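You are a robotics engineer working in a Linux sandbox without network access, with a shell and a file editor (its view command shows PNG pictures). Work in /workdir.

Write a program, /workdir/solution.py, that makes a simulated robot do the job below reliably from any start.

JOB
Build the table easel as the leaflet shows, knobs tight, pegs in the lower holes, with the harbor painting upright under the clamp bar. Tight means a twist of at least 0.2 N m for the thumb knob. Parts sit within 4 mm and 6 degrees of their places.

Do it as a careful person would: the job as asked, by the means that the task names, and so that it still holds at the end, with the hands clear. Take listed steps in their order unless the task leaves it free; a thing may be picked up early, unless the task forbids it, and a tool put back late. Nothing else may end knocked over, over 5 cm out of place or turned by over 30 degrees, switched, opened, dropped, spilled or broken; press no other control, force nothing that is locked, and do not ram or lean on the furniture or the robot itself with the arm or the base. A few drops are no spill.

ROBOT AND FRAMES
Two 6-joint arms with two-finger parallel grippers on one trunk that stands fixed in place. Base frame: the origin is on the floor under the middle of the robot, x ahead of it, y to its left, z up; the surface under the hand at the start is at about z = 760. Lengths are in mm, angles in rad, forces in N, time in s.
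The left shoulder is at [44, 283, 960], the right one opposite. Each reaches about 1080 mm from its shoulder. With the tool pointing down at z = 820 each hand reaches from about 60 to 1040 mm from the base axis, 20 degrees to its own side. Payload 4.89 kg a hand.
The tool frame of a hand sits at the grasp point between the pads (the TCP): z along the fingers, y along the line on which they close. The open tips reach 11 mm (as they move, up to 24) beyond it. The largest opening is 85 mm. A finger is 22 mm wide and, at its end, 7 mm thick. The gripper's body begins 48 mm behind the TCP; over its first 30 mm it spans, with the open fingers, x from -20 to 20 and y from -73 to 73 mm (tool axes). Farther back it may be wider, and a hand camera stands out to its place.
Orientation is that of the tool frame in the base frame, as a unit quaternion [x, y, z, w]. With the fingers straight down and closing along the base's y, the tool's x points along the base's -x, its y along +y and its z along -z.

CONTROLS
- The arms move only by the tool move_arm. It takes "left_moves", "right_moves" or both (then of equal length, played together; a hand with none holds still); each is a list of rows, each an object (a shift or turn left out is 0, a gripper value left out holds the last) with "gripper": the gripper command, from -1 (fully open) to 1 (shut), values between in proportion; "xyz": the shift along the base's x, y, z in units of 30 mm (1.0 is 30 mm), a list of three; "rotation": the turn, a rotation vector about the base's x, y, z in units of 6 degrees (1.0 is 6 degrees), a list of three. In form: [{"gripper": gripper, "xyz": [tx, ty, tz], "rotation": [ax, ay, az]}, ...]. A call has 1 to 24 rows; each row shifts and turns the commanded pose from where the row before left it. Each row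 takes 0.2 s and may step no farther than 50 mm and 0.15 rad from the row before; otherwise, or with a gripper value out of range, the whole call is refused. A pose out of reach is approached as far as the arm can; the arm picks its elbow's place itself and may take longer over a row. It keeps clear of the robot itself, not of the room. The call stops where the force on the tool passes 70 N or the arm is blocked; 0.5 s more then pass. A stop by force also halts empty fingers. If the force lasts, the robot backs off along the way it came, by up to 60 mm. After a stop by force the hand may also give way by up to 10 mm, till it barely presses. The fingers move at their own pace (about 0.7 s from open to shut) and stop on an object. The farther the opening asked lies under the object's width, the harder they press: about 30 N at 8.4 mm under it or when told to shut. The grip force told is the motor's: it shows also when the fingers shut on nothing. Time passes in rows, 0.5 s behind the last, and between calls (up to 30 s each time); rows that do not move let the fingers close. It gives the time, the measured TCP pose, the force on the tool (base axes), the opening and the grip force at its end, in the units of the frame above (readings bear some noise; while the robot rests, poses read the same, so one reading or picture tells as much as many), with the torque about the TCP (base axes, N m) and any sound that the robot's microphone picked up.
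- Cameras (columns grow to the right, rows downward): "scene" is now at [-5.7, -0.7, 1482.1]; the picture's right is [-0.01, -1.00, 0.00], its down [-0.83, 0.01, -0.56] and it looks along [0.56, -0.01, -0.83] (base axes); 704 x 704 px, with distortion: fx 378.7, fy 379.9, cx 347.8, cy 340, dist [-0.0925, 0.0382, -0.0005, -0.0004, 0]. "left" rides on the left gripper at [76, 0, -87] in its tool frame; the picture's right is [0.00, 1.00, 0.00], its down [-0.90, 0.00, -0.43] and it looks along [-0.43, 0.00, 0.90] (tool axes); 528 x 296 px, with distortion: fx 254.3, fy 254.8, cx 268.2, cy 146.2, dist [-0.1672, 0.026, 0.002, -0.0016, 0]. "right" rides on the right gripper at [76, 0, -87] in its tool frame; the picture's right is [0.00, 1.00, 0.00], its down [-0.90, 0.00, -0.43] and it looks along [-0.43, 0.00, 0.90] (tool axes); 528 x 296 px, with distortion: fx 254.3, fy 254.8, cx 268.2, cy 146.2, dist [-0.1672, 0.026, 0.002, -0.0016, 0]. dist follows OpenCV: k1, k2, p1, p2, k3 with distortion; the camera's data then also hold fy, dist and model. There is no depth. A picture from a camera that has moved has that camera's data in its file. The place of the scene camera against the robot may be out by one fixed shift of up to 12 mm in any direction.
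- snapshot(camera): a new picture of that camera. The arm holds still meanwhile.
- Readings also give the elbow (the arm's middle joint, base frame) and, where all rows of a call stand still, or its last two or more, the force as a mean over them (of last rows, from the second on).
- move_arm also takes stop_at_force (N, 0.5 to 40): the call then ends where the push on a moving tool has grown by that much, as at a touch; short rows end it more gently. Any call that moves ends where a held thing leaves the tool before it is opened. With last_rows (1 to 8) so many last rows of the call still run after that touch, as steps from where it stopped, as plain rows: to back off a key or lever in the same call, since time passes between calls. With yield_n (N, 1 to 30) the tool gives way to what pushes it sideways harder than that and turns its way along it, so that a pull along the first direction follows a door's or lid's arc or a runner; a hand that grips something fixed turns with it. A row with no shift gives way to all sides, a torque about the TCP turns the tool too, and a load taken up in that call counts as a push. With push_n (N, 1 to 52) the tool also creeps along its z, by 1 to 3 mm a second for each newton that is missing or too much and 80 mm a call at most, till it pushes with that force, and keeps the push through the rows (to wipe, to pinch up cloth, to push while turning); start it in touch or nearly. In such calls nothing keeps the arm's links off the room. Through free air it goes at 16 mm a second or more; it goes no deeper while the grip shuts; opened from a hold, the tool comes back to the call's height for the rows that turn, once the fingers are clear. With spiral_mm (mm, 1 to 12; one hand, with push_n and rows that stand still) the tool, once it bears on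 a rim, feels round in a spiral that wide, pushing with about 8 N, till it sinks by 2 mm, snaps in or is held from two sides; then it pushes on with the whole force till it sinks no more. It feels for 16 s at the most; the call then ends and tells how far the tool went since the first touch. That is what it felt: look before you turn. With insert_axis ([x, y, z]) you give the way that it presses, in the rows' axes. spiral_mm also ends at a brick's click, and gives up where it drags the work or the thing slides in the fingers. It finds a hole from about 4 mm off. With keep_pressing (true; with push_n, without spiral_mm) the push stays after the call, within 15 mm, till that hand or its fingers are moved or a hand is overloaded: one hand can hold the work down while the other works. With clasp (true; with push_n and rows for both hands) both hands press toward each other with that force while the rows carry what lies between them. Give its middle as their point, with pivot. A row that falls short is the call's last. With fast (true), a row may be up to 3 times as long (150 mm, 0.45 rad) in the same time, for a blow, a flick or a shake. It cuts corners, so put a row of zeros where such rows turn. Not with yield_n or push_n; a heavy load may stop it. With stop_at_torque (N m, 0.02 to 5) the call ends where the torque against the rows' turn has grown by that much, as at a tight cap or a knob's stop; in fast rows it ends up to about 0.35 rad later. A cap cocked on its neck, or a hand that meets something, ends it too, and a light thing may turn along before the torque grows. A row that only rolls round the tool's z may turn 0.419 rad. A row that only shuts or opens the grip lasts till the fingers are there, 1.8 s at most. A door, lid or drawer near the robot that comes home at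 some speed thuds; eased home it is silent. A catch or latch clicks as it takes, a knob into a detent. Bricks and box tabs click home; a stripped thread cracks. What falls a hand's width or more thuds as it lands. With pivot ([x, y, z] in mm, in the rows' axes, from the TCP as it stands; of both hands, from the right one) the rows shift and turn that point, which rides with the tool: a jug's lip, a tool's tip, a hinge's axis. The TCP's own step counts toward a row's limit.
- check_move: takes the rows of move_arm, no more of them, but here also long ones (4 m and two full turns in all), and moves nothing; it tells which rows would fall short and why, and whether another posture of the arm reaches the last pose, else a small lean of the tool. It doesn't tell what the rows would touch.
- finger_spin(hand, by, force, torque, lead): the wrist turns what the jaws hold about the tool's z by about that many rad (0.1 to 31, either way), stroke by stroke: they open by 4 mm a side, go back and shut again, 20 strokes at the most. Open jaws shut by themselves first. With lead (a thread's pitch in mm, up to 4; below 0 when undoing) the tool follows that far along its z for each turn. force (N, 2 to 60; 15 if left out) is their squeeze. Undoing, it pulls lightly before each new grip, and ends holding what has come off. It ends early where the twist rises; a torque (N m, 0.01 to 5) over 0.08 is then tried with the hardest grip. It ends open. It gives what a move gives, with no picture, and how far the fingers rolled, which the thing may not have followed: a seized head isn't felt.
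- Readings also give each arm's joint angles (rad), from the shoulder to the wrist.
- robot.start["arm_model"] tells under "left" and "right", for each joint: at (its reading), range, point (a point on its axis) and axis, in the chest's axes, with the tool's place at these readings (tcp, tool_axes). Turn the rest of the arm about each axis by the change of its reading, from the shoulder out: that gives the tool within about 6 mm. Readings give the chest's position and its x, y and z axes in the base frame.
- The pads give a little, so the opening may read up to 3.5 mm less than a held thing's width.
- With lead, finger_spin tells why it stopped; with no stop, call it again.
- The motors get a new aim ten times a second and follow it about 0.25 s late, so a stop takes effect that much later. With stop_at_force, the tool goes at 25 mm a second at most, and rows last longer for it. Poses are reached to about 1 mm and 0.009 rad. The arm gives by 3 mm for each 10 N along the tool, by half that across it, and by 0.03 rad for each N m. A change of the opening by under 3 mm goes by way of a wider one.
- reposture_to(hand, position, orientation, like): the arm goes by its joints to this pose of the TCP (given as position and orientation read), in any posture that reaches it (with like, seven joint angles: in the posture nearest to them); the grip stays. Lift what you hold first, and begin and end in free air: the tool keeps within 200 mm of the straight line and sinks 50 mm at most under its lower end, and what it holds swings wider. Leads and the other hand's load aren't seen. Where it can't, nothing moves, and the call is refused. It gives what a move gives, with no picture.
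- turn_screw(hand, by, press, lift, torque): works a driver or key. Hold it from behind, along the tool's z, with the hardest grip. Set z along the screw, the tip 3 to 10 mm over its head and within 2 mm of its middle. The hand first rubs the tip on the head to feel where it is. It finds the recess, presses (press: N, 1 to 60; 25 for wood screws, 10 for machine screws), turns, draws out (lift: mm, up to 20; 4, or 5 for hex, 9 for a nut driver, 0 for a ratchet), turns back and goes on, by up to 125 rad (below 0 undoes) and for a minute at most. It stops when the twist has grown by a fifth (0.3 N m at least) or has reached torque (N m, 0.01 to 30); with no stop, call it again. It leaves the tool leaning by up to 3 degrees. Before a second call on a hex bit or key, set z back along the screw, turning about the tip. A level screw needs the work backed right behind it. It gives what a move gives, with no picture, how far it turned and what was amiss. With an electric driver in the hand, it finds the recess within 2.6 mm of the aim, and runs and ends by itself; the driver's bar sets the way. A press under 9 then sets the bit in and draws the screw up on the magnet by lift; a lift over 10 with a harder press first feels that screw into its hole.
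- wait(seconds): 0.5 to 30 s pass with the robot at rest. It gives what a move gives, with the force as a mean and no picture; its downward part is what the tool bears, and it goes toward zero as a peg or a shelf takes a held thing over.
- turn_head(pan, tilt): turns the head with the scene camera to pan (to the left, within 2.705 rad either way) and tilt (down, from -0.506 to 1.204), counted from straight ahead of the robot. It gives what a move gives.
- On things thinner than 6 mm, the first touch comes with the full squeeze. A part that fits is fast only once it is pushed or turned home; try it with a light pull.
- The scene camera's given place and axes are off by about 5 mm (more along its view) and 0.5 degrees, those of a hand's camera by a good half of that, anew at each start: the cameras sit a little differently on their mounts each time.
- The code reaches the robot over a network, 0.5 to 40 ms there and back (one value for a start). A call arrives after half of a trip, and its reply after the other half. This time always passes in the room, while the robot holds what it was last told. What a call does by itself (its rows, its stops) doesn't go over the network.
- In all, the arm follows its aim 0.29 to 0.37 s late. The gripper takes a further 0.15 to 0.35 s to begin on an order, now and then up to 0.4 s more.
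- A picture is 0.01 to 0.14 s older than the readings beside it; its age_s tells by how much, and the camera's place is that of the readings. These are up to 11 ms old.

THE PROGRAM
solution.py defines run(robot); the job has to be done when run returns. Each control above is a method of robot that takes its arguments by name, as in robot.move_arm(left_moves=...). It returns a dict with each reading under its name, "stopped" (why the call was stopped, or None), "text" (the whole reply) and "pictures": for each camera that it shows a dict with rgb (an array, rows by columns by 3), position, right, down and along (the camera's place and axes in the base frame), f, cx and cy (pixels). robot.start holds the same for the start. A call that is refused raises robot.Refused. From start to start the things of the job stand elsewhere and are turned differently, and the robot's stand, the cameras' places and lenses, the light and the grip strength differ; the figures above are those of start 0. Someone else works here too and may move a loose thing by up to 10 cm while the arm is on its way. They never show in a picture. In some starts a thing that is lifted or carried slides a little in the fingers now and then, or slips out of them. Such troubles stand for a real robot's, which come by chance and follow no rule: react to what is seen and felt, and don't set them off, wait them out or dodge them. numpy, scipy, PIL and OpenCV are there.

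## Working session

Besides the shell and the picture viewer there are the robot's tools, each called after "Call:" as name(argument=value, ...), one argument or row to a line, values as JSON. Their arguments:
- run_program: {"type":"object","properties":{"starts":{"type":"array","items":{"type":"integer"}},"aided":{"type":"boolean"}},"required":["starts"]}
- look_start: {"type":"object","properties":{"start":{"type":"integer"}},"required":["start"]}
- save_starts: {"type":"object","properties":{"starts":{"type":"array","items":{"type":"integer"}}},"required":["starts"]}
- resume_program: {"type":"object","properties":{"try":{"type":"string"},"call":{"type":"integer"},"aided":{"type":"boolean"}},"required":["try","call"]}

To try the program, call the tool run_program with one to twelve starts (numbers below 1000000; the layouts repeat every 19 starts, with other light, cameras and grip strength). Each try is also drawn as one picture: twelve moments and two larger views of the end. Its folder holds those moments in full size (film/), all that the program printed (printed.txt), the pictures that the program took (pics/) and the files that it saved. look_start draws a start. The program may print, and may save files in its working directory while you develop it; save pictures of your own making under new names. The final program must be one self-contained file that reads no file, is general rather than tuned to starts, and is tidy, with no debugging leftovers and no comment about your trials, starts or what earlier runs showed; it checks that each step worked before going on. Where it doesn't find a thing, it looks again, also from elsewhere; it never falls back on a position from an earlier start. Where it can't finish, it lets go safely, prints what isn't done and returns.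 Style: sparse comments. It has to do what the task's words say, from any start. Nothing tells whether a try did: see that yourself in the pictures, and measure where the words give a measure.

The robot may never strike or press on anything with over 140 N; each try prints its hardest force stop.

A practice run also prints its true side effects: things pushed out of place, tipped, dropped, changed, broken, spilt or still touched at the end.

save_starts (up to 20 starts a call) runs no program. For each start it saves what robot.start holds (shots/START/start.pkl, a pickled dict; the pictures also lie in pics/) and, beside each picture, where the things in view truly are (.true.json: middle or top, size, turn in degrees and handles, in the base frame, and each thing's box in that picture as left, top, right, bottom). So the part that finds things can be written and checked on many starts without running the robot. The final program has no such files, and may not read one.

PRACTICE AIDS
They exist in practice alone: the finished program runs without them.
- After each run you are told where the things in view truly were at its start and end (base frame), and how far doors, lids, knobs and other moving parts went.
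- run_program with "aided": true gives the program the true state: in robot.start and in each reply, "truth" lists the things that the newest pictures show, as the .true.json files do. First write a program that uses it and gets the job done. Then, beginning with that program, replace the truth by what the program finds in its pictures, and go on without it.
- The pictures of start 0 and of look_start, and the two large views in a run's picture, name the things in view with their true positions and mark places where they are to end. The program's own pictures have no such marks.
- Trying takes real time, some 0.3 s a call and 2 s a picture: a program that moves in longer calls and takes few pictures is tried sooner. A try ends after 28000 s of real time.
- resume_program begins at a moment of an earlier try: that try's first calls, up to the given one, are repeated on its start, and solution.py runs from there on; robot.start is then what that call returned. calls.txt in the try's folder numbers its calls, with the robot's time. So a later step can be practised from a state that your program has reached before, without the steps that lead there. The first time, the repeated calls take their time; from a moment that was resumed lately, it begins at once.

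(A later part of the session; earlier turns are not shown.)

```bash
cd /workdir && cat dev/p6_arm.py dev/p7_cell.py
```

```text
# ---------------------------------------------------------------- arms

class Arm:
    def __init__(self, cell, name):
        self.cell, self.name = cell, name
        self.side = 1 if name == "left" else -1
        self.chain = Chain(cell.robot.start["arm_model"][name], np.array(cell.reading["chest position"]))
        self.link_solids = self.chain.solids()
        self.camera = Camera()
        self.held, self.grip, self.held_width = None, np.eye(4), 0.0

    def read(self, what):
        return np.array(self.cell.reading[f"{self.name}_{what}"], float)

    @property
    def other(self):
        return self.cell.arms["right" if self.name == "left" else "left"]

    @property
    def tool(self):
        return pose(self.read("position"), Rotation.from_quat(self.read("orientation")).as_matrix())

    @property
    def width(self):
        return int(np.clip(np.round(self.read("width")), 0, 85))

    @property
    def joints(self):
        return self.read("joint angles")[Chain.MOVING]

    def links(self, q):
        frames = self.chain.links(q)
        return [solid.at(frames[i]) for i, solid in self.link_solids]

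    def solid(self):
        return sum(self.links(self.joints), hand_solid(self.width).at(self.tool))

    def solid_at(self, tool):
        q = self.chain.solve(tool)
        return sum([] if q is None else self.links(q), hand_solid(self.width).at(tool))

    def surroundings(self, without=(), other_arm=True):
        things = self.cell.obstacles(without=(self.held, *without))
        return things + self.other.solid().grown(14) if other_arm else things

    def clearance(self, tool, things, width=None, q=None, load=None):
        """The least gap between the arm at this pose and the given things; very negative when out of reach."""
        q = self.chain.solve(tool) if q is None else q
        if self.chain.margin(q) < 0.04:
            return -100.0
        upper, fore, *wrist = self.links(q)
        hand = hand_solid(self.width if width is None else width).at(tool)
        if load is not None:
            hand += load.at(tool)
        return min(hand.distance(things), sum(wrist, fore).distance(things) - 8, hand.distance(fore + upper) - 5)

    def slack(self, tool, things, width):
        """Like clearance, but the pads may come four times as near."""
        q = self.chain.solve(tool)
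        if self.chain.margin(q) < 0.12:
            return -100.0
        upper, fore, *wrist = self.links(q)
        return min(hand_slack(tool, things, width), sum(wrist, fore).distance(things) - 10,
                   HOUSING.at(tool).distance(fore + upper) - 8)

    def load(self):
        return self.held.solid().at(inv(self.tool)) if self.held else None

    def rows(self, poses, start=None):
        result, last = [], self.tool if start is None else start
        for T in poses:
            result.append({"xyz": ((T[:3, 3] - last[:3, 3]) / 30).tolist(),
                           "rotation": (np.degrees(rotvec(T[:3, :3] @ last[:3, :3].T)) / 6).tolist()})
            last = T
        return result

    def play(self, rows, **options):
        for first in range(0, len(rows), 24):
            reply = self.cell.call("move_arm", **{self.name + "_moves": rows[first:first + 24]}, **options)
            if reply["stopped"]:
                break
        return reply["stopped"]

    def glide(self, goal, step=20.0, **options):
        """A straight move; gives the reason if it was stopped."""
        return self.play(self.rows(straight(self.tool, goal, step)), **options)

    def slide(self, shift, step=20.0, **options):
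        return self.glide(shifted(self.tool, shift), step, **options)

    def settle(self, goal, mm=0.45, degrees=0.15, tries=5):
        for _ in range(tries):
            off, tilt = gap(self.tool, goal)
            if off < mm and tilt < degrees:
                return
            self.play(self.rows(straight(self.tool, goal, 10.0)) + [{}, {}])

    def open_to(self, width):
        self.play([{"gripper": float(np.clip((42.5 - width) / 43.2, -1, 1)) if width < 85 else -1.0}])

    def shut(self):
        self.play([{"gripper": 1.0}])
        return float(self.read("width"))

    def confirm_hold(self):
        if self.held and self.read("width") < self.held_width - min(3.0, 0.5 * self.held_width):
            part, self.held = self.held, None
            raise Dropped(part)

    def leg(self, start, goal, things, load, margin):
        """Poses along a line, with the wrist turning the way that its joints allow; None if it is not free."""
        qa, qb = self.chain.solve(start), self.chain.solve(goal)
        if qa is None or qb is None:
            return None
        count = int(max(2, gap(start, goal)[0] / 28, np.abs(qb - qa)[3:].sum() / 0.11)) + 1
        poses = [None] * count
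        for i in sorted(range(count), key=lambda i: (i % 4 != 2, i)):
            s = (i + 1) / count
            between = qa + (qb - qa) * s
            T = pose(start[:3, 3] + (goal[:3, 3] - start[:3, 3]) * s, self.chain.forward(between)[:3, :3])
            q = self.chain.solve(T)
            if q is None or np.abs(q - between).max() > 1.0 or self.clearance(T, things, q=q, load=load) < margin:
                return None
            poses[i] = T
        return poses[:-1] + [goal]

    def detours(self, start, goal):
        yield []
        top = max(start[2, 3], goal[2, 3])
        for rise, back in [(0, 0), (50, 0), (0, 90), (120, 0), (60, 90), (200, 0), (130, 130), (280, 50)]:
            ends = [pose(vec(T[0, 3] - back, T[1, 3], top + rise), T[:3, :3]) for T in (start, goal)]
            yield ends
            yield ends[:1]
            yield ends[1:]
        random = np.random.default_rng(0)
        for _ in range(120):
            outs = [shifted(T, random.uniform(0, 110) * -T[:3, 2] + random.uniform(0, 120) * Z) for T in (start, goal)]
            middle = pose(random.uniform([420, -250, 930], [680, 250, 1180]) + 200 * self.side * Y,
                          turn(Z, random.uniform(-90, 90)) @ DOWN)
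            yield outs if random.random() < 0.3 else [outs[0], middle, outs[1]]

    def route(self, goal):
        things, load, start = self.surroundings(), self.load(), self.tool
        at_goal = self.clearance(goal, things, load=load)
        if at_goal < 0:
            return None
        margin = min(16.0, at_goal - 1, max(self.clearance(start, things, load=load), -4) - 1)
        for detour in self.detours(start, goal):
            if any(self.clearance(T, things, load=load) < margin for T in detour):
                continue
            legs = []
            for a, b in zip([start] + detour, detour + [goal]):
                if max(gap(a, b)) > 0.01:
                    legs.append(self.leg(a, b, things, load, margin))
                    if legs[-1] is None:
                        break
            else:
                return legs
        return None

    def travel_to_any(self, goals):
        """Goes to the first of the goals to which there is a free way; tells whether there was one."""
        for goal in goals[:8]:
            legs = self.route(goal)
            if legs is not None:
                self.follow(legs, goal)
                return True
        return False

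    def travel(self, goal):
        if not self.travel_to_any([goal]):
            raise Trouble(f"the {self.name} hand has no free way")

    def follow(self, legs, goal):
        poses, last = [], self.tool
        for leg in legs:
            for i, T in enumerate(leg):
                poses += straight(last, T, 15.0 if i in (0, len(leg) - 1) else 45.0)
                last = T
            poses.append(last)
        stopped = self.play(self.rows(poses)) if poses else None
        off, tilt = gap(self.tool, goal)
        self.confirm_hold()
        if stopped or off > 8 or tilt > 3:
            raise Trouble(f"the {self.name} hand did not arrive ({stopped or 'it fell short'})")

    def park(self):
        goal = pose((420, 420 * self.side, 1010), DOWN)
        if max(gap(self.tool, goal)) > 10:
            self.travel(goal)


def hand_slack(tool, things, width):
    return min(4 * pads(round(width)).at(tool).distance(things, 5), (linkage(round(width)) + HOUSING).at(tool).distance(things, 20))


def backed(tool, distance):
    return shifted(tool, -distance * tool[:3, 2])


def straight(start, goal, step):
    shift, twist = goal[:3, 3] - start[:3, 3], rotvec(goal[:3, :3] @ start[:3, :3].T)
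    count = int(max(np.linalg.norm(shift) / step, np.linalg.norm(twist) / min(0.14, step / 150))) + 1
    return [pose(start[:3, 3] + shift * s, Rotation.from_rotvec(twist * s).as_matrix() @ start[:3, :3])
            for s in np.arange(1, count + 1) / count]


def looking_at(target, yaw, tilt, distance):
    """The tool pose whose camera looks at the target, leaning from the vertical toward the heading yaw."""
    rotation = turn(Z, yaw) @ turn(Y, CAMERA_PITCH - tilt) @ DOWN
    return pose(target - rotation @ (MOUNT[:3, 2] * distance + CAMERA_AT), rotation)


# ---------------------------------------------------------------- what is known of the table

# Survey targets (ahead of the leaflet's foot, to the hand's side) with the camera's heading, lean and distance.
SURVEY = [(-150, 130, 0, 10, 340), (-150, 400, 0, 10, 340), (-190, 440, -90, 25, 290), (-200, 480, 0, 55, 260),
          (-190, 440, 90, 35, 270), (-220, 130, 55, 35, 300)]
RESTING = (3, 3, 2, 3, 3, 3)


class Part:
    def __init__(self, name, shape):
        self.name, self.shape, self.T = name, shape, None
        self.carried, self.placed = [], False

    @property
    def middle(self):
        return apply(self.T, self.shape.middle)

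    def family(self):
        return [self] + [member for part in self.carried for member in part.family()]

    def solid(self):
        return sum((part.shape.solid.at(part.T) for part in self.family()), Boxes())

    def move(self, T):
        """Sets the pose, and takes along what is mounted on the part."""
        change = T @ inv(self.T)
        for part in self.family():
            part.T = change @ part.T


def level(T, shape, height):
    """The pose of a shape that lies flat at this height, with its front toward the robot."""
    yaw = (heading(T[:3, 0]) + 180) % 180 - 180
    return pose(vec(*apply(T, shape.middle)[:2], height), turn(Z, yaw))


class Cell:
    def __init__(self, robot):
        self.robot, self.reading = robot, robot.start
        self.arms = {name: Arm(self, name) for name in ("left", "right")}
        self.leaflet, self.boards, self.fixtures = Part("leaflet", LEAFLET), [], Boxes()
        self.unknown = box((380, 1500), (-1000, 1000), (TABLE, TABLE + 70))
        self.base, self.rail, self.ledge = Part("base", BASE), Part("socket rail", RAIL), Part("ledge", LEDGE)
        self.clamp, self.top = Part("clamp bar", CLAMP), Part("top rail", TOP)
        self.painting = Part("painting", PAINTING)
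        self.posts, self.pegs, self.knobs = ([Part(name, shape) for _ in range(2)] for name, shape in (
            ("post", POST), ("peg", PEG), ("knob", KNOB)))
        self.parts = [self.base, self.rail, self.ledge, *self.posts, self.top, self.clamp, self.painting,
                      *self.pegs, *self.knobs]

    def call(self, name, **arguments):
        reply = getattr(self.robot, name)(**arguments)
        if "left_position" in reply:
            self.reading = reply
        for arm in self.arms.values():
            if arm.held:
                arm.held.move(arm.tool @ arm.grip)
        return reply

    def obstacles(self, without=()):
        things = box((380, 1500), (-1000, 1000), (TABLE - 100, TABLE)) + self.unknown + self.fixtures
        if self.leaflet.T is not None:
            surroundings = (box((-900, 900), (55, 700), (0, 28)) + box((-900, 900), (190, 700), (0, 400))
                            + box((830, 1000), (-900, 700), (-300, 900)))
            things += (LEAFLET.solid.grown(4) + surroundings).at(self.leaflet.T)
        left_out = [member for part in without if part for member in part.family()]
        return sum((p.shape.solid.at(p.T) for p in self.parts if p.T is not None and p not in left_out), things)

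    def things(self):
        return {part: part.shape.opaque.at(part.T) for part in self.parts if part.T is not None}

    def snap(self, *arms):
        self.call("wait", seconds=0.5)
        views = []
        for arm in arms:
            picture = self.call("snapshot", camera=arm.name)["pictures"][arm.name]
            blockers = (pads(arm.width) + linkage(arm.width)).at(arm.tool).grown(1.2) + arm.other.solid().grown(2)
            views.append(View(picture, arm.camera, blockers, self.things()))
        return views

    def find_leaflet(self):
        for pan, tilt in ((0.0, 0.8), (0.3, 0.7), (-0.3, 0.7)):
            self.call("turn_head", pan=pan, tilt=tilt)
            view = View(self.call("snapshot", camera="scene")["pictures"]["scene"], Camera(), Boxes(), {})
            learn_cloth([view])
            self.leaflet.T = find_leaflet(view)
            if self.leaflet.T is not None:
                return view
        raise Trouble("the leaflet that marks the workplace was not found")

    def sweep(self, arm, swing=0):
        """Pictures of this arm's half of the table."""
        views = []
        for ahead, aside, yaw, tilt, distance in SURVEY:
            target = apply(self.leaflet.T, (-aside * arm.side, ahead + swing, 0))
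            if arm.travel_to_any([looking_at(target, swing - yaw * arm.side, tilt, distance)]):
                views += self.snap(arm)
        arm.park()
        return views

    def search_table(self, part, views):
        x, y = self.leaflet.T[:2, 3]
        return search(part, views, (x - 430, x + 130), (y - 760, y + 760))

    def survey(self):
        for arm in self.arms.values():
            arm.open_to(85)
            arm.park()
        scene, views = self.find_leaflet(), []
        for arm in self.arms.values():
            own = []
            for swing in (0, 25, -25):
                own += self.sweep(arm, swing)
                learn_cloth(own)
                if calibrate(own):
                    break
            views += own
        self.leaflet.T = Fit(self.leaflet, self.leaflet.T, views + [scene], (15, 15, 1, 1, 0.5, 2), (14, 8, 4)).T
        self.boards = [Part("board", BOARD) for _ in range(2)]
        for part in self.parts + self.boards:
            for swing in (30, -30, None):
                fit = self.search_table(part, views)
                if fit or swing is None:
                    break
                views += [view for arm in self.arms.values() for view in self.sweep(arm, swing)]
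            if not fit:
                raise Trouble(f"the {part.name} was not found")
            part.T = level(fit.T, BOARD, TABLE) if part.shape is BOARD else fit.T
            for view in views:
                view.things[part] = part.shape.opaque.at(part.T)
        self.boards.sort(key=lambda board: np.linalg.norm(board.middle - self.painting.middle))
        for board, rests in zip(self.boards, (KNOB_BOARD_RESTS, POST_BOARD_RESTS)):
            self.fixtures += (BOARD.solid + rests).at(board.T)
        self.unknown = Boxes()

    def viewpoints(self, arm, parts, focus, distance, radius, unlike=(), avoid=Boxes(), hidden=Boxes()):
        """Tool poses for pictures of the parts near the focus, best first, from other sides than the eyes given."""
        points = np.vstack([apply(p.T, p.shape.points + 0.8 * (p.shape.first + p.shape.second)) for p in parts])
        points = points[np.argsort(np.linalg.norm(points - focus, axis=1))[:max(
            40, (np.linalg.norm(points - focus, axis=1) < radius).sum())]]
        points = points[::max(1, len(points) // 70)]
        things, hiding = arm.surroundings() + avoid.grown(14), sum(self.things().values(), arm.other.solid() + hidden)
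        found = []
        for yaw, tilt, farther in itertools.product(range(-180, 180, 20), (15, 35, 52, 68), (1.0, 1.3)):
            goal = looking_at(focus, yaw, tilt, distance * farther)
            q = arm.chain.solve(goal)
            if arm.chain.margin(q) < 0.15 or arm.clearance(goal, things, 85, q) < 18:
                continue
            camera = goal @ MOUNT
            local = apply(inv(camera), points)
            seen = (np.abs(local[:, :2]) < local[:, 2:] * (1.1, 0.56)).all(1)
            seen &= ~(hiding + (pads(85) + linkage(85)).at(goal)).hides(camera[:3, 3], points)
            apart = min([np.degrees(np.arccos(np.clip(unit(eye - focus) @ -camera[:3, 2], -1, 1))) for eye in unlike] + [70])
            found.append((seen.mean(), apart / 70, np.abs(q - arm.joints).sum() / 25 + (farther - 1) * 0.7, goal))
        most = max([seen for seen, *_ in found] + [0.01])
        found.sort(key=lambda entry: entry[2] - entry[0] / most * (0.5 + entry[1]))
        return [goal for *_, goal in found]

    def look(self, arm, parts, focus, distance, radius, count=2):
        views = []
        if arm.width < 80:
            arm.open_to(85)
        for _ in range(count):
            if arm.travel_to_any(self.viewpoints(arm, parts, focus, distance, radius, [view.eye for view in views])):
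                views += self.snap(arm)
        return views

    def track(self, part, views, spread=RESTING, about=None):
        """Follows a small shift of the part; tells whether it is still about where it was."""
        fit = Fit(part, part.T, views, spread, (10, 5, 2.5), about)
        log("track", part.name, fit, part.T)
        if fit.good:
            part.move(fit.T)
        return fit.good

    def free_arm(self, point):
        return max((arm for arm in self.arms.values() if not arm.held), key=lambda arm: arm.side * point[1])

    def refind(self, part):
        """Looks for a part that has been moved or has fallen: first nearby, then all over the table."""
        place = vec(*part.middle[:2], TABLE + 15)
        arm, views = self.free_arm(place), []
        if not arm.other.held:
            arm.other.park()
        for stage in range(3):
            if stage == 0:
                views += self.look(arm, [part], place, 300, 200, 4)
            else:
                views += [v for a in self.arms.values() if not a.held for v in self.sweep(a, 30 * (stage - 1))]
            for view, member in itertools.product(views, part.family()):
                view.things.pop(member, None)
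            fit = self.search_table(part, views) if stage else search(
                part, views, place[0] + vec(-260, 260), place[1] + vec(-260, 260))
            log("refind", part.name, fit, part.T)
            if fit:
                return part.move(fit.T)
        raise Trouble(f"the {part.name} is not to be found")

    def inspect(self, part):
        """Takes a close look at a loose part."""
        size = (part.shape.high - part.shape.low).max()
        for _ in range(3):
            arm = self.free_arm(part.middle)
            if not arm.other.held:
                arm.other.park()
            views = self.look(arm, [part], part.middle, 165 + size / 5, size, 3 if part.shape is KNOB else 2)
            if part.shape is KNOB:
                fit = identify(part, [part.middle], 0, views)
                log("identify", part.name, fit, part.T)
                if fit.good:
                    return part.move(fit.T)
            elif self.track(part, views):
                return
            self.refind(part)
```

```bash
cd /workdir && cat dev/p8_grasp.py dev/p9_job.py
```

```text
# ---------------------------------------------------------------- taking parts

OPENING, RELEASE, ENOUGH = 14.0, 8.0, 4.0
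GRIPPED = (3, 0.6, 3, 0.7, 5, 0.7)
Choice = collections.namedtuple("Choice", "worth arm grasp symmetry")


def lowest(values):
    """The least of the slacks, or the first that is too small."""
    least = 14.0
    for value in values:
        least = min(least, value)
        if least < ENOUGH:
            break
    return least


def taking_slack(arm, part, tool, width, things, opening=OPENING):
    stations = [(tool, width + opening), (tool, width), (backed(tool, 25), width + opening), (backed(tool, 60), 85),
                (shifted(tool, 50 * Z), width)]
    return lowest(arm.slack(T, things, w) for T, w in stations)


def setting_slack(arm, tools, width, things):
    stations = [(backed(tools[-1], d), width + RELEASE) for d in (0, 30, 60)] + [(T, width) for T in tools[:-1]]
    return lowest(arm.slack(T, things, w) for T, w in stations)


def best_symmetry(arm, part, grasp, slack, tool):
    """The way round that leaves the most room, for a part that looks the same in several."""
    options = []
    for S in part.shape.symmetries:
        room = slack(S)
        if room >= ENOUGH:
            q = arm.chain.solve(tool @ S @ grasp.T)
            effort = 0.3 * abs(q[5]) + 0.6 * max(0.0, 0.6 - arm.chain.margin(q)) - 0.002 * arm.side * tool[1, 3]
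            options.append(Choice(room / 3 - effort, arm, grasp, S))
    return max(options, key=lambda choice: choice.worth, default=None)


def ways_to_take(cell, part, arm, grasp):
    things = cell.obstacles(without=[part])
    if hand_slack(grasp.T, part.shape.solid, grasp.width + OPENING) < 2:
        return None
    return best_symmetry(arm, part, grasp, lambda S: taking_slack(
        arm, part, part.T @ S @ grasp.T, grasp.width, things), part.T)


def ways_to_set(cell, part, arm, grasp, path):
    things = cell.obstacles(without=[part])
    return best_symmetry(arm, part, grasp, lambda S: setting_slack(
        arm, [T @ S @ grasp.T for T in path], grasp.width, things), path[-1])


def plan_direct(cell, part, path, suits):
    """The best grasp with which one hand can both take the part and set it; else None."""
    best, best_worth = None, -np.inf
    for grasp, arm in itertools.product(filter(suits, part.shape.grasps), cell.arms.values()):
        if 10.5 - grasp.cost < best_worth:
            break
        taking = ways_to_take(cell, part, arm, grasp)
        setting = taking and ways_to_set(cell, part, arm, grasp, path)
        if setting and taking.worth + setting.worth - grasp.cost > best_worth:
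            best, best_worth = taking, taking.worth + setting.worth - grasp.cost
    return best


def hands_slack(first, second):
    """The room between two hands on one part, while one comes and the other goes."""
    return lowest(hand_slack(backed(a.T, d), hand_solid(round(b.width)).at(b.T), a.width + RELEASE)
                  for a, b in ((first, second), (second, first)) for d in (0, 25, 60))


def meeting_place(cell, part, giver, first, second):
    """A pose of the part in the air at which both arms can hold it; else None."""
    things, best, best_worth = cell.obstacles(without=[part]), None, -np.inf
    random = np.random.default_rng(0)
    for rotation in Rotation.random(700, random).as_matrix():
        T = lying(part.shape, apply(cell.leaflet.T, random.uniform([-300, -290, 150], [300, -170, 300])), rotation)
        tools = T @ first.T, T @ second.T
        joints = [arm.chain.solve(tool) for arm, tool in zip((giver, giver.other), tools)]
        worth = min(0.6, *(arm.chain.margin(q) for arm, q in zip((giver, giver.other), joints)))
        if worth < 0.25:
            continue
        worth -= (T[2, 3] - TABLE) / 600 + 0.05 * sum(abs(q[5]) for q in joints)
        if worth > best_worth and part.shape.solid.at(T).distance(things) > 25:
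            links = [sum(arm.links(q), Boxes()).grown(15) for arm, q in zip((giver, giver.other), joints)]
            if lowest(arm.slack(backed(tool, d), things.grown(15) + other, 85) for d in (0, 70)
                      for arm, tool, other in zip((giver, giver.other), tools, links[::-1])) > 12:
                best, best_worth = T, worth
    return best


def plan_handover(cell, part, path, suits):
    """A grasp to take the part, one for the other hand that suits its place, and where the hands meet."""
    pairs = []
    for giver in cell.arms.values():
        takings = list(filter(None, (ways_to_take(cell, part, giver, grasp) for grasp in part.shape.grasps)))
        settings = list(filter(None, (ways_to_set(cell, part, giver.other, grasp, path)
                                      for grasp in filter(suits, part.shape.grasps))))
        for taking, setting in itertools.product(takings, settings):
            worth = taking.worth + setting.worth - taking.grasp.cost - setting.grasp.cost
            for S in part.shape.symmetries[::max(1, len(part.shape.symmetries) // 4)]:
                pairs.append((worth, taking, setting.grasp._replace(T=S @ setting.grasp.T)))
    pairs.sort(key=lambda pair: -pair[0])
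    roomy = ((worth + room / 3, taking, second) for worth, taking, second in pairs
             if (room := hands_slack(taking.grasp, second)) >= ENOUGH)
    for _, taking, second in sorted(itertools.islice(roomy, 30), key=lambda pair: -pair[0])[:10]:
        place = meeting_place(cell, part, taking.arm, taking.grasp, second)
        if place is not None:
            return taking, second, place
    return None


def close_in(cell, arm, part, grasp, opening=OPENING):
    """Brings the open hand around the part and shuts it; tells whether it holds the part as meant."""
    arm.open_to(85)
    arm.travel(backed(part.T @ grasp.T, 60))
    views = cell.snap(arm)
    if not (check_grip(cell, arm.other, views) if arm.other.held else cell.track(part, views, (1, 1, 0.5, 1, 1, 1))):
        return False
    tool = part.T @ grasp.T
    arm.open_to(grasp.width + opening)
    arm.glide(backed(tool, 30))
    arm.settle(backed(tool, 30))
    if not Fit(part, part.T, cell.snap(arm), (1, 1, 1, 1, 1, 1), (4, 2.5)).good:
        log("gone at last look")
        arm.glide(backed(tool, 60))
        return False
    stopped = arm.glide(tool, 2.5, stop_at_force=4.0)
    log("descent", stopped, gap(arm.tool, tool))
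    if gap(arm.tool, tool)[0] < 2.5:
        if stopped:
            arm.glide(backed(arm.tool, 1.5))
        else:
            arm.settle(tool)
        width = arm.shut()
        log("shut", width, grasp.width, arm.read("contact_force"))
        if -4.0 < width - grasp.width < 2.0:
            arm.held, arm.held_width = part, width
            arm.grip = shifted(inv(grasp.T), apply(inv(arm.tool), tool[:3, 3]) * (1, 0, 1))
            return True
        arm.open_to(max(width, grasp.width) + RELEASE)
    arm.glide(backed(tool, 60), 10.0)
    return False


def check_grip(cell, arm, views):
    """Measures how the part lies in the hand; tells whether it was seen there."""
    part, pad = arm.held, inv(arm.grip) @ pose((0, 0, 15))
    starts = [np.eye(4)] + [small(np.r_[x, 0, z, 0, np.radians(tilt), 0]) for x, z, tilt in (
        (0, 6, 0), (6, 0, 0), (-6, 0, 0), (0, 0, 8), (0, 0, -8))]
    fit = max((Fit(part, part.T @ pad @ D @ inv(pad), views, GRIPPED, (12, 6, 3, 2.5), pad) for D in starts),
              key=lambda fit: fit.merit)
    log("grip", part.name, fit, part.T)
    if fit.good:
        arm.grip = inv(arm.tool) @ fit.T
        part.move(fit.T)
    return fit.good


def lift(arm, height=50.0):
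    arm.slide(8 * Z, 3.0, stop_at_force=20.0)
    arm.slide((height - 8) * Z, 12.0)
    arm.confirm_hold()


def let_go(arm, back=60.0):
    width = arm.held_width
    arm.held = None
    arm.open_to(width + RELEASE + 1)
    arm.glide(backed(arm.tool, 15), 4.0, stop_at_force=10.0)
    arm.glide(backed(arm.tool, back - 15), 15.0)


def fetch(cell, part, path, suits=lambda grasp: True):
    """Gets the part into a hand with a grasp that suits the path to its place; gives that hand."""
    for _ in range(5):
        cell.inspect(part)
        taking, second, place = plan_direct(cell, part, path, suits), None, None
        if taking is None:
            plan = plan_handover(cell, part, path, suits)
            if plan is None:
                raise Trouble(f"the {part.name} cannot be grasped where it lies")
            taking, second, place = plan
        arm = taking.arm
        log("plan", part.name, arm.name, taking.worth, taking.grasp.cost, taking.grasp.T[:3, 2:].T, second is not None)
        part.T = part.T @ taking.symmetry
        arm.other.park()
        if not close_in(cell, arm, part, taking.grasp):
            continue
        lift(arm)
        if second is None:
            return arm
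        arm.travel(place @ inv(arm.grip))
        for _ in range(3):
            arm.confirm_hold()
            if close_in(cell, arm.other, part, second, RELEASE):
                let_go(arm)
                arm.other.confirm_hold()
                return arm.other
        raise Trouble(f"the {part.name} could not be handed over")
    raise Trouble(f"the {part.name} could not be taken")


# ---------------------------------------------------------------- joining parts

class Joint:
    """Where a part goes. mouth() is a frame at the place of first contact, with z along the way out."""

    def __init__(self, part, owner, guides, mouth, seat, depth, span=40.0, push=6.0):
        self.part, self.owner, self.guides, self.mouth = part, owner, guides, mouth
        self.seat, self.depth, self.span, self.push = seat, depth, span, push

    def at(self, height):
        """The part's pose at this height over its seat."""
        return self.mouth() @ pose((0, 0, height - self.depth)) @ self.seat

    def path(self):
        return [self.at(h) for h in np.linspace(self.depth + HOVER, 0, 2 + int(self.depth / 40))]

    def height(self):
        return apply(inv(self.mouth()), self.part.T[:3, 3] - self.at(0)[:3, 3] + self.mouth()[:3, 3])[2]


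HOVER = 14.0


def measure(cell, joint, arm):
    """Takes the exact place of what the part is to be joined to; gives the pictures."""
    for _ in range(3):
        views = cell.look(arm, joint.guides, joint.mouth()[:3, 3], 170 + joint.span / 2, joint.span)
        if all([cell.track(guide, views) for guide in joint.guides]):
            return views
        cell.refind(cell.base)
        if cell.rail.placed:
            cell.inspect(cell.base)
    raise Trouble(f"the place for the {joint.part.name} is not to be seen")


def bring(cell, joint, arm):
    """Carries the part to just over its place, with the other hand watching; gives the pictures of the place."""
    part, watcher = joint.part, arm.other
    views = measure(cell, joint, watcher)
    choice = ways_to_set(cell, part, arm, Grasp(inv(arm.grip), arm.held_width, 0), joint.path())
    if choice is None:
        raise Trouble(f"the {part.name} cannot be brought to its place with this grasp")
    arm.grip = arm.grip @ inv(choice.symmetry)
    part.T = arm.tool @ arm.grip
    tools = [T @ inv(arm.grip) for T in joint.path()]
    swept = sum((arm.solid_at(T) + arm.load().at(T) for T in tools + [backed(tools[-1], 60)]), Boxes())
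    here, part.T = part.T, joint.path()[0]
    spots = cell.viewpoints(watcher, joint.guides + [part], joint.mouth()[:3, 3], 170 + joint.span / 2, joint.span,
                            [(tools[0] @ MOUNT)[:3, 3]], swept, arm.solid_at(tools[0]))
    part.T = here
    if not watcher.travel_to_any(spots):
        watcher.park()
    arm.travel(tools[0])
    return views


def align(cell, joint, arm, views):
    """Corrects the hand by what both cameras see; tells whether the place is still where it was measured."""
    for _ in range(4):
        arm.confirm_hold()
        fresh = cell.snap(arm, arm.other)
        check_grip(cell, arm, fresh)
        for guide in joint.guides:
            fit = Fit(guide, guide.T, fresh, (0.5,) * 6, (3, 2.5))
            log("still", guide.name, fit, guide.T)
            if fit.length > 60 and not fit.good:
                return False
        goal = joint.at(joint.depth + HOVER / 2) @ inv(arm.grip)
        aside = joint.at(joint.height()) @ inv(arm.grip)
        off, tilt = gap(arm.tool, aside)
        log("align", off, tilt, joint.height() - joint.depth)
        arm.settle(aside if off > 3 else goal)
        if off < 1.0 and tilt < 1.0:
            break
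    return True


def enter(joint, arm):
    """Feels the part into the mouth of its place; tells whether it went in."""
    way = min(joint.depth, 7.0)
    for ring, count in ((0.0, 1), (1.1, 6), (2.2, 10)):
        for k in range(count):
            offset = joint.mouth()[:3, :3] @ turn(Z, 360 * k / count) @ X * ring
            arm.settle(shifted(joint.at(joint.depth + 2.5), offset) @ inv(arm.grip), 0.35)
            stopped = arm.glide(shifted(joint.at(joint.depth - way), offset) @ inv(arm.grip), 0.8, stop_at_force=2.5)
            log("enter", ring, k, stopped, joint.height() - joint.depth, arm.read("contact_force"), arm.read("ft_torque"))
            arm.confirm_hold()
            if joint.height() < joint.depth - way + 2.5:
                return True
            arm.slide(joint.mouth()[:3, 2] * (joint.depth + 2.5 - joint.height()), 2.0)
    return False


def drive(joint, arm):
    """Slides the part home; tells whether it got there."""
    out = joint.mouth()[:3, 2]
    if joint.height() > 8:
        stopped = arm.slide(-out * (joint.height() - 6), 3.0, stop_at_force=joint.push)
        log("slide", stopped, joint.height(), arm.read("contact_force"), arm.read("ft_torque"))
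    stopped = arm.slide(-out * (joint.height() + 8), 0.9, stop_at_force=joint.push)
    log("home", stopped, joint.height(), arm.read("contact_force"), arm.read("ft_torque"))
    return joint.height() < 12


def screw(cell, joint, arm):
    stopped = arm.slide(-Z * (joint.height() + 1), 0.7, stop_at_force=2.0)
    log("touch", stopped, joint.height(), arm.read("contact_force"))
    cell.snap(arm.other)
    arm.other.park()
    arm.held = None
    for _ in range(4):
        reply = cell.call("finger_spin", hand=arm.name, by=12.0, torque=0.35, lead=1.0)
        log(reply["text"])
        if reply["stopped"]:
            break
    joint.part.T = joint.at(0)
    arm.slide(40 * Z)
    return True


def mount(cell, joint):
    part = joint.part
    arm = fetch(cell, part, joint.path())
    checkpoint(cell, "held " + part.name)
    for _ in range(3):
        if align(cell, joint, arm, bring(cell, joint, arm)):
            break
    if part.shape is KNOB:
        screw(cell, joint, arm)
    else:
        enter(joint, arm) and drive(joint, arm)
        let_go(arm)
    cell.track(part, cell.snap(arm, arm.other))
    log("result", inv(joint.at(0)) @ part.T)
    part.placed = True
    joint.owner.carried.append(part)


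def post_tops(cell):
    """A frame between the posts' upper ends."""
    left, right = sorted(cell.posts, key=lambda post: apply(inv(cell.rail.T), post.middle)[0])
    ends = [apply(post.T, POST_LENGTH * Z) for post in (left, right)]
    z = unit(left.T[:3, 2] + right.T[:3, 2])
    return pose(np.mean(ends, 0), axes(np.cross(z, ends[1] - ends[0]), z))


def peg_hole(cell, post):
    front = -post.T[:3, 1] * np.sign(post.T[:3, 1] @ cell.rail.T[:3, 1])
    return pose(apply(post.T, PEG_HOLE * Z) + 7 * front, axes(post.T[:3, 2], front))


def joints(cell):
    base, rail, tops = cell.base, cell.rail, functools.partial(post_tops, cell)
    yield Joint(rail, base, [base], lambda: base.T @ pose(STUD_HEIGHT * Z), np.eye(4), STUD_HEIGHT, 125)
    for knob, side in zip(cell.knobs, (1, -1)):
        yield Joint(knob, base, [base], lambda: base.T @ pose((side * STUD_X, 0, STUD_HEIGHT)), np.eye(4),
                    STUD_HEIGHT - FLANGE, 60)
    for post, side in zip(cell.posts, (1, -1)):
        yield Joint(post, rail, [rail], lambda: rail.T @ MOUTH @ pose(side * POST_X * X), np.eye(4), SOCKET_DEPTH)
    for peg, post in zip(cell.pegs, cell.posts):
        yield Joint(peg, post, [post], lambda: peg_hole(cell, post), pose(rotation=turn(X, -90)), 24.0)
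    yield Joint(cell.ledge, rail, cell.posts, tops, np.eye(4), POST_LENGTH - PEG_HOLE - 7.5, 70)


def run(robot):
    cell = Cell(robot)
    if not restore(cell):
        cell.survey()
    for joint in joints(cell):
        if not joint.part.placed:
            checkpoint(cell, joint.part.name)
            mount(cell, joint)
    checkpoint(cell, "end")
    for arm in cell.arms.values():
        arm.park()
```

```bash
cd /workdir && cat dev/x_dev.py dev/build.py dev/off.py dev/data.py dev/fake.py dev/mont.py; cat runs/006_start0/printed.txt | cut -c1-260 | head -120
```

```text
import pickle, base64, time, traceback
np.set_printoptions(precision=2, suppress=True, linewidth=200)
COUNT = [0]
NOW = [0]
def log(*a):
    out = []
    for i, x in enumerate(a):
        if isinstance(x, Fit):
            D = inv(a[i + 1]) @ x.T
            out.append("sup %.2f weak %.2f len %d d=%s r=%s" % (x.support, x.weakest, x.length, D[:3, 3].round(1), np.degrees(rotvec(D[:3, :3])).round(1)))
        elif isinstance(x, np.ndarray) and x.shape == (4, 4):
            if i == 0 or not isinstance(a[i - 1], Fit):
                out.append("%s r=%s" % (x[:3, 3].round(1), np.degrees(rotvec(x[:3, :3])).round(1)))
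        elif isinstance(x, tuple):
            out.append(str(np.array(x)))
        elif isinstance(x, (float, np.floating)):
            out.append("%.2f" % x)
        else:
            out.append(str(x))
    print("[%d %ds]" % (COUNT[0], NOW[0]), *out, flush=True)
_call = Cell.call
def call(self, name, **k):
    COUNT[0] += 1
    r = _call(self, name, **k)
    NOW[0] = r.get("time", NOW[0])
    if "heard" in r["text"] or "sound" in r["text"]:
        log("SOUND", [l for l in r["text"].split("\n") if "heard" in l or "sound" in l])
    return r
Cell.call = call
def checkpoint(cell, name):
    cell.call("wait", seconds=0.5)
    P = cell.parts
    state = dict(count=COUNT[0], parts=[(p.T, p.placed, [P.index(c) for c in p.carried]) for p in P], leaflet=cell.leaflet.T,
                 boards=[b.T for b in cell.boards], fixtures=vars(cell.fixtures), model=cell.robot.start["arm_model"],
                 arms={n: (vars(a.camera), P.index(a.held) if a.held else None, a.grip, a.held_width) for n, a in cell.arms.items()})
    pickle.dump(state, open("state_%04d.pkl" % COUNT[0], "wb"))
    log("== checkpoint", name)
def restore(cell):
    if not STATE:
        return False
    s, P = STATE, cell.parts
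    COUNT[0] = s["count"]
    for p, (T, placed, carried) in zip(P, s["parts"]):
        p.T, p.placed, p.carried = T, placed, [P[i] for i in carried]
    cell.leaflet.T, cell.fixtures, cell.unknown = s["leaflet"], Boxes(**s["fixtures"]), Boxes()
    cell.boards = [Part("board", BOARD) for _ in range(2)]
    for b, T in zip(cell.boards, s["boards"]):
        b.T = T
    for n, (cam, held, grip, width) in s["arms"].items():
        a = cell.arms[n]
        vars(a.camera).update(cam)
        a.held, a.grip, a.held_width = None if held is None else P[held], grip, width
    return True
_fetch = fetch
def fetch(cell, part, *a, **k):
    for arm in cell.arms.values():
        if arm.held is part:
            return arm
    return _fetch(cell, part, *a, **k)
_run = run
def run(robot):
    if STATE:
        robot.start["arm_model"] = STATE["model"]
    try:
        _run(robot)
    except Exception:
        print(traceback.format_exc()[-900:])
    log("cpu", time.process_time())
    open("done.txt", "w").write("x")
    print(".\n" * TAIL)
import sys,glob,base64
src=''.join(open(f).read() for f in sorted(glob.glob('/workdir/dev/p[0-9]_*.py')))
state='None'
if len(sys.argv)>2:
    state='pickle.loads(base64.b64decode(%r))'%base64.b64encode(open('/workdir/runs/%s/state_%04d.pkl'%(sys.argv[1],int(sys.argv[2])),'rb').read())
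extra=open(sys.argv[3]).read() if len(sys.argv)>3 else ''
open('/workdir/solution.py','w').write(src+extra+open('/workdir/dev/x_dev.py').read()+'\nTAIL = 0\nSTATE = '+state+'\n')
import sys,glob,pickle,time,types
sys.path.insert(0,'/workdir/dev')
src=''.join(open(f).read() for f in sorted(glob.glob('/workdir/dev/p[0-9]_*.py')))+open('/workdir/dev/x_dev.py').read()
open('/tmp/all.py','w').write(src)
exec(compile(src,'/tmp/all.py','exec'),globals())
from fake import Fake
def load(run,call):
    global STATE
    STATE=pickle.load(open(f'/workdir/runs/{run}/state_{call:04d}.pkl','rb'))
    f=Fake(int(run.split('start')[1])%19,globals()); f.start['arm_model']=STATE['model']
    c=Cell(f); restore(c); return c
import sys,json,glob,pickle,time,os
G={}
src=''.join(open(f).read() for f in sorted(glob.glob('/workdir/dev/p[0-9]_*.py')))
open('/tmp/all.py','w').write(src)
exec(compile(src,'/tmp/all.py','exec'),globals())
def picture(f):
    d=json.load(open(f[:-4]+'.json')); d['rgb']=cv2.imread(f)[:,:,::-1].copy(); return d
def load_run(path,skip=('000',)):
    cams={c:Camera() for c in ('left','right','scene')}; vs=[]
    for f in sorted(glob.glob(path+'/pics/*.png')):
        n,c=f.split('/')[-1][:-4].split('_')
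        if n in skip: continue
        v=View(picture(f),cams[c],Boxes(),{}); v.name=n; v.cam=c
        if c!='scene': v.blockers=(pads(85)+linkage(85)).at(v.given@inv(MOUNT)).grown(1.5)
        vs.append(v)
    return cams,vs
def truth(s):
    out={}
    for c in ['scene','left','right']:
        for t in json.load(open(f'/workdir/shots/{s%19}/pics/000_{c}.true.json'))['things']: out[(t['name'],tuple(t['centre']))]=t
    return list(out.values())
def bright(im): return np.clip(255*(im/255.)**0.8*1.15,0,255).astype(np.uint8)
def tile(ims,cols,f):
    H=max(i.shape[0] for i in ims); W=max(i.shape[1] for i in ims)
    ims=[cv2.copyMakeBorder(i,0,H-i.shape[0],0,W-i.shape[1],0) for i in ims]
    while len(ims)%cols: ims.append(ims[0]*0)
    cv2.imwrite(f,np.vstack([np.hstack(ims[i:i+cols]) for i in range(0,len(ims),cols)])[:,:,::-1])
STARTS=[1,4,6,7,11,12,13,14,16,17,18]
def overlay(v,items,sc=4,pad=25,crop=True,reach=2.5):
    im=cv2.resize(bright(v.rgb),None,fx=sc,fy=sc,interpolation=cv2.INTER_CUBIC); U=[]
    for part,T in items:
        e=edge_evidence(part,T,v,reach)
        if e is None: continue
        uv=(v.project(apply(T,e[0]))+.5)*sc-.5; U.append(uv)
        m=(e[4]*np.exp(-.5*(e[3]/np.maximum(1,.6/e[2])[:,None])**2)).max(1)
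        for p,k,r in zip(uv,m,e[5]): cv2.circle(im,tuple(np.round(p*16).astype(int)),max(14,int(4.5*sc)),((0,255,0) if r else (0,255,255)) if k>.4 else ((255,0,255) if r else (0,0,255)),-1,cv2.LINE_AA,4)
    if U and crop:
        U=np.vstack(U); a=np.maximum(U.min(0)-pad,0).astype(int); b=(U.max(0)+pad).astype(int); im=im[a[1]:b[1],a[0]:b[0]]
    return np.ascontiguousarray(im[::-1,::-1])
def load_cal(s):
    cams,vs=load_run(f'/workdir/runs/005_start{s}'); cal=pickle.load(open('/workdir/dev/cal005.pkl','rb'))
    for c in('left','right'): cams[c].cloth,cams[c].correction=cal[s,c]
    return cams,[v for v in vs if v.cam!='scene'],[v for v in vs if v.cam=='scene'][0]
np.set_printoptions(precision=2,suppress=True,linewidth=200)
import pickle,numpy as np,sys,copy
from scipy.spatial.transform import Rotation
class Fake:
    class Refused(Exception): pass
    def __init__(s,n,ns):
        s.start=pickle.load(open(f'/workdir/shots/{n}/start.pkl','rb')); s.r=dict(s.start); s.ns=ns; s.rows=0
        s.ch={h:ns['Chain'](s.start['arm_model'][h],np.array(s.start['chest position'])) for h in('left','right')}
    def move_arm(s,left_moves=None,right_moves=None,**k):
        s.r=dict(s.r)
        for h,rows in(('left',left_moves),('right',right_moves)):
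            for row in rows or []:
                s.rows+=1
                d=np.array(row.get('xyz',[0,0,0]))*30; w=np.radians(np.array(row.get('rotation',[0,0,0]))*6)
                assert np.linalg.norm(d)<=50 and np.linalg.norm(w)<=.15
                p=np.array(s.r[h+'_position'])+d; R=Rotation.from_rotvec(w)*Rotation.from_quat(s.r[h+'_orientation'])
                s.r[h+'_position']=p; s.r[h+'_orientation']=R.as_quat()
                q=s.ch[h].solve(s.ns['pose'](p,R.as_matrix())); s.r[h+'_joint angles']=np.insert(q,2,0)
                if 'gripper' in row: s.r[h+'_width']=max(0,42.5-43.2*row['gripper'])
        return s.r
    def __getattr__(s,n): return lambda **k: s.r
if __name__=='__main__':
    ns={}; exec(open('/workdir/solution.py').read(),ns); f=Fake(int(sys.argv[1]),ns); ns['run'](f); print(f.rows)
import cv2,sys,numpy as np
# mont.py out cols scale [flip] files...
out=sys.argv[1]; cols=int(sys.argv[2]); sc=float(sys.argv[3]); fs=sys.argv[4:]
flip=False
if fs[0]=='flip': flip=True; fs=fs[1:]
ims=[]
for f in fs:
    im=cv2.imread(f)
    if flip: im=im[::-1,::-1]
    im=np.clip(255*(im/255.)**0.8*1.15,0,255).astype(np.uint8)
    im=cv2.resize(im,None,fx=sc,fy=sc,interpolation=cv2.INTER_CUBIC)
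    cv2.putText(im,f.split('/')[-1],(4,14),0,0.5,(0,255,255),1)
    ims.append(im)
H=max(i.shape[0] for i in ims); W=max(i.shape[1] for i in ims)
ims=[cv2.copyMakeBorder(i,0,H-i.shape[0],0,W-i.shape[1],0) for i in ims]
while len(ims)%cols: ims.append(ims[0]*0)
cv2.imwrite(out,np.vstack([np.hstack(ims[i:i+cols]) for i in range(0,len(ims),cols)]))
[90 215s] == checkpoint socket rail
[97 229s] track socket rail sup 0.66 weak 0.63 len 2233 d=[-0.4 -0.3 -0.7] r=[-0.5  0.  -0.2]
[97 229s] plan socket rail left 4.81 0.00 [[ 0.   -0.21 -0.98]
 [ 0.    6.12 49.72]] False
[102 241s] track socket rail sup 0.59 weak 0.54 len 1273 d=[ 0.1 -1.5  0.2] r=[-1.8 -0.  -0. ]
[108 249s] descent None [1.15 0.13]
[111 253s] shut 30.10 30 [ 0.5 -0.2 -1.1]
[114 257s] == checkpoint held socket rail
[121 274s] track base sup 0.73 weak 0.71 len 2253 d=[ 0.4  0.1 -0.3] r=[ 0.2  0.  -0.1]
[127 289s] grip socket rail sup 0.51 weak 0.45 len 1722 d=[0.7 1.3 1.8] r=[ 0.7 -0.5  0. ]
[127 289s] still base sup 0.54 weak 0.50 len 2023 d=[0.3 0.1 0.1] r=[ 0. -0. -0.]
[127 289s] align 1.80 0.95 17.47
[135 298s] grip socket rail sup 0.47 weak 0.42 len 1793 d=[-0.1 -0.3 -0.1] r=[-0.1  0.1  0.1]
[135 298s] still base sup 0.55 weak 0.51 len 1947 d=[ 0.3 -0.  -0.1] r=[-0.2 -0.   0. ]
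[135 298s] align 1.04 0.19 6.56
[143 306s] grip socket rail sup 0.48 weak 0.42 len 1807 d=[ 0.1 -0.  -0.2] r=[ 0.1  0.  -0.1]
[143 306s] still base sup 0.55 weak 0.51 len 1945 d=[0.3 0.  0. ] r=[-0.1 -0.  -0. ]
[143 306s] align 1.09 0.29 6.53
[151 314s] grip socket rail sup 0.47 weak 0.42 len 1773 d=[0.  0.1 0.2] r=[-0. -0. -0.]
[151 314s] still base sup 0.54 weak 0.50 len 1959 d=[ 0.3  0.1 -0. ] r=[-0.1 -0.  -0. ]
[151 314s] align 0.79 0.42 7.51
[162 331s] enter 0.00 0 None -6.23 [-0.1  0.3 -1.1] [-0.01  0.    0.04]
[163 333s] slide None 4.17 [-0.4  0.5 -1.7] [ 0.    0.02 -0.02]
[164 335s] home stopped in row 10 (left hand): the force on the tool changed by as much as was asked; the commanded pose now lies on the row's line, as far along as the tool got 0.87 [0.8 0.1 1.1] [-0.18 -0.11 -0.02]
[170 340s] track socket rail sup 0.32 weak 0.15 len 374 d=[-393.4  -14.7   18.7] r=[-0.8  5.1 -5.4]
[170 340s] result [ 0.5 -0.4  0.9] r=[ 0.2 -0.2  0. ]
[171 342s] == checkpoint knob
[182 370s] identify knob sup 0.60 weak 0.55 len 553 d=[ 0.4 -0.6  0. ] r=[-4.4 -0.8  2.7]
[182 370s] plan knob right 5.60 0.00 [[ 0.    0.   -1.  ]
 [ 0.    0.   32.99]] False
[187 382s] track knob sup 0.60 weak 0.55 len 113 d=[-0.1  0.1  0. ] r=[ 0. -0.  0.]
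[197 396s] descent None [2.18 0.31]
[203 404s] shut 26.80 26 [ 0.3  0.4 -0.2]
[206 408s] == checkpoint held knob
[215 427s] track base sup 0.59 weak 0.45 len 2044 d=[-0.6 -0.3 -0. ] r=[-0.2  0.2  0.1]
[220 435s] grip knob sup 0.27 weak 0.23 len 252 d=[ 0.6 -2.7  0.8] r=[-7.3 -0.1  0. ]
[220 435s] still base sup 0.53 weak 0.31 len 2165 d=[ 0.5  0.4 -0. ] r=[ 0.4  0.1 -0.1]
[220 435s] align 2.89 0.26 13.64
[228 443s] grip knob sup 0.28 weak 0.22 len 245 d=[ 0.4 -1.4  0.6] r=[-3.3  0.   0. ]
[228 443s] still base sup 0.52 weak 0.31 len 2123 d=[0.3 0.6 0.1] r=[ 0.3 -0.  -0.1]
[228 443s] align 0.34 0.23 6.84
[234 453s] touch stopped in row 12 (right hand): the force on the tool changed by as much as was asked; the commanded pose now lies on the row's line, as far along as the tool got 7.54 [ 0.7 -0.6  0.4]
[239 514s] time: 514.7
left_position: [418.6, 419.5, 1011.2]
left_orientation: [0.001, 1.0, 0.001, 0.0]
left_contact_force: [0.9, -0.2, 0.0]
left_mean force: [-0.23, 0.15, 0.07]
left_ft_torque: [0.05, 0.02, -0.03]
left_width: 85.1
left_gripper_force: 0.0
left_joint angles: [-0.38, -0.347, 0.0, 2.192, 1.847, 1.573, -0.382]
left_elbow: [-71.8, 355.9, 1357.9]
right_position: [677.4, -104.7, 829.4]
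right_orientation: [-0.362, 0.932, -0.006, 0.0]
right_contact_force: [0.2, 0.1, -0.5]
right_mean force: [-0.04, 0.16, -0.08]
right_ft_torque: [0.02, 0.03, 0.02]
right_width: 40.4
right_gripper_force: 0.0
right_joint angles: [0.281, 0.656, 0.0, 1.525, 2.183, 1.583, -0.459]
right_elbow: [305.2, -341.2, 1298.4]
chest position: [-0.1, 0.1, 960.0]
chest axes: [[1.0, 0.0, 0.0], [0.0, 1.0, 0.0], [0.0, 0.0, 1.0]]
head pan, tilt: [0.002, 0.799]
fingers rolled: 12.008
strokes: 6
[240 560s] time: 560.4
left_position: [418.6, 419.5, 1011.2]
left_orientation: [0.001, 1.0, 0.001, 0.0]
left_contact_force: [-1.2, 0.0, 0.3]
left_mean force: [-0.05, -0.07, 0.07]
left_ft_torque: [0.0, -0.01, 0.02]
left_width: 85.1
left_gripper_force: 0.1
left_joint angles: [-0.38, -0.347, 0.0, 2.192, 1.847, 1.573, -0.382]
left_elbow: [-71.8, 355.9, 1357.9]
right_position: [677.3, -105.3, 827.8]
right_orientation: [0.792, 0.61, -0.005, 0.004]
right_contact_force: [0.2, -0.4, 1.1]
right_mean force: [0.33, -0.11, 0.1]
right_ft_torque: [0.03, 0.01, -0.02]
right_width: 39.6
right_gripper_force: 0.1
right_joint angles: [0.281, 0.661, 0.0, 1.522, 2.176, 1.581, 2.11]
right_elbow: [308.1, -343.1, 1294.7]
chest position: [-0.1, 0.1, 960.0]
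chest axes: [[1.0, 0.0, 0.0], [0.0, 1.0, 0.0], [0.0, 0.0, 1.0]]
head pan, tilt: [0.002, 0.799]
fingers rolled: 12.008
strokes: 5
[241 613s] time: 613.5
left_position: [418.6, 419.5, 1011.2]
left_orientation: [0.001, 1.0, 0.001, 0.0]
left_contact_force: [0.2, 0.0, -0.4]
left_mean force: [-0.17, -0.11, -0.01]
left_ft_torque: [0.02, -0.01, -0.01]
left_width: 85.1
left_gripper_force: 0.0
left_joint angles: [-0.38, -0.347, 0.0, 2.192, 1.847, 1.573, -0.382]
left_elbow: [-71.8, 355.9, 1357.9]
right_position: [676.8, -106.3, 825.8]
right_orientation: [0.588, 0.809, -0.008, -0.002]
right_contact_force: [-1.1, 0.2, 0.2]
right_mean force: [-0.28, 0.19, -0.27]
right_ft_torque: [0.01, 0.0, -0.02]
right_width: 40.4
right_gripper_force: 0.1
right_joint angles: [0.278, 0.665, 0.0, 1.517, 2.166, 1.578, 1.534]
right_elbow: [307.2, -341.6, 1294.4]
chest position: [-0.1, 0.1, 960.0]
chest axes: [[1.0, 0.0, 0.0], [0.0, 1.0, 0.0], [0.0, 0.0, 1.0]]
head pan, tilt: [0.002, 0.799]
fingers rolled: 12.008
strokes: 5
[242 650s] time: 650.5
left_position: [418.6, 419.5, 1011.2]
left_orientation: [0.001, 1.0, 0.001, 0.0]
left_contact_force: [0.5, -0.3, 0.1]
left_mean force: [0.04, 0.1, -0.02]
left_ft_torque: [0.0, 0.04, -0.04]
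```

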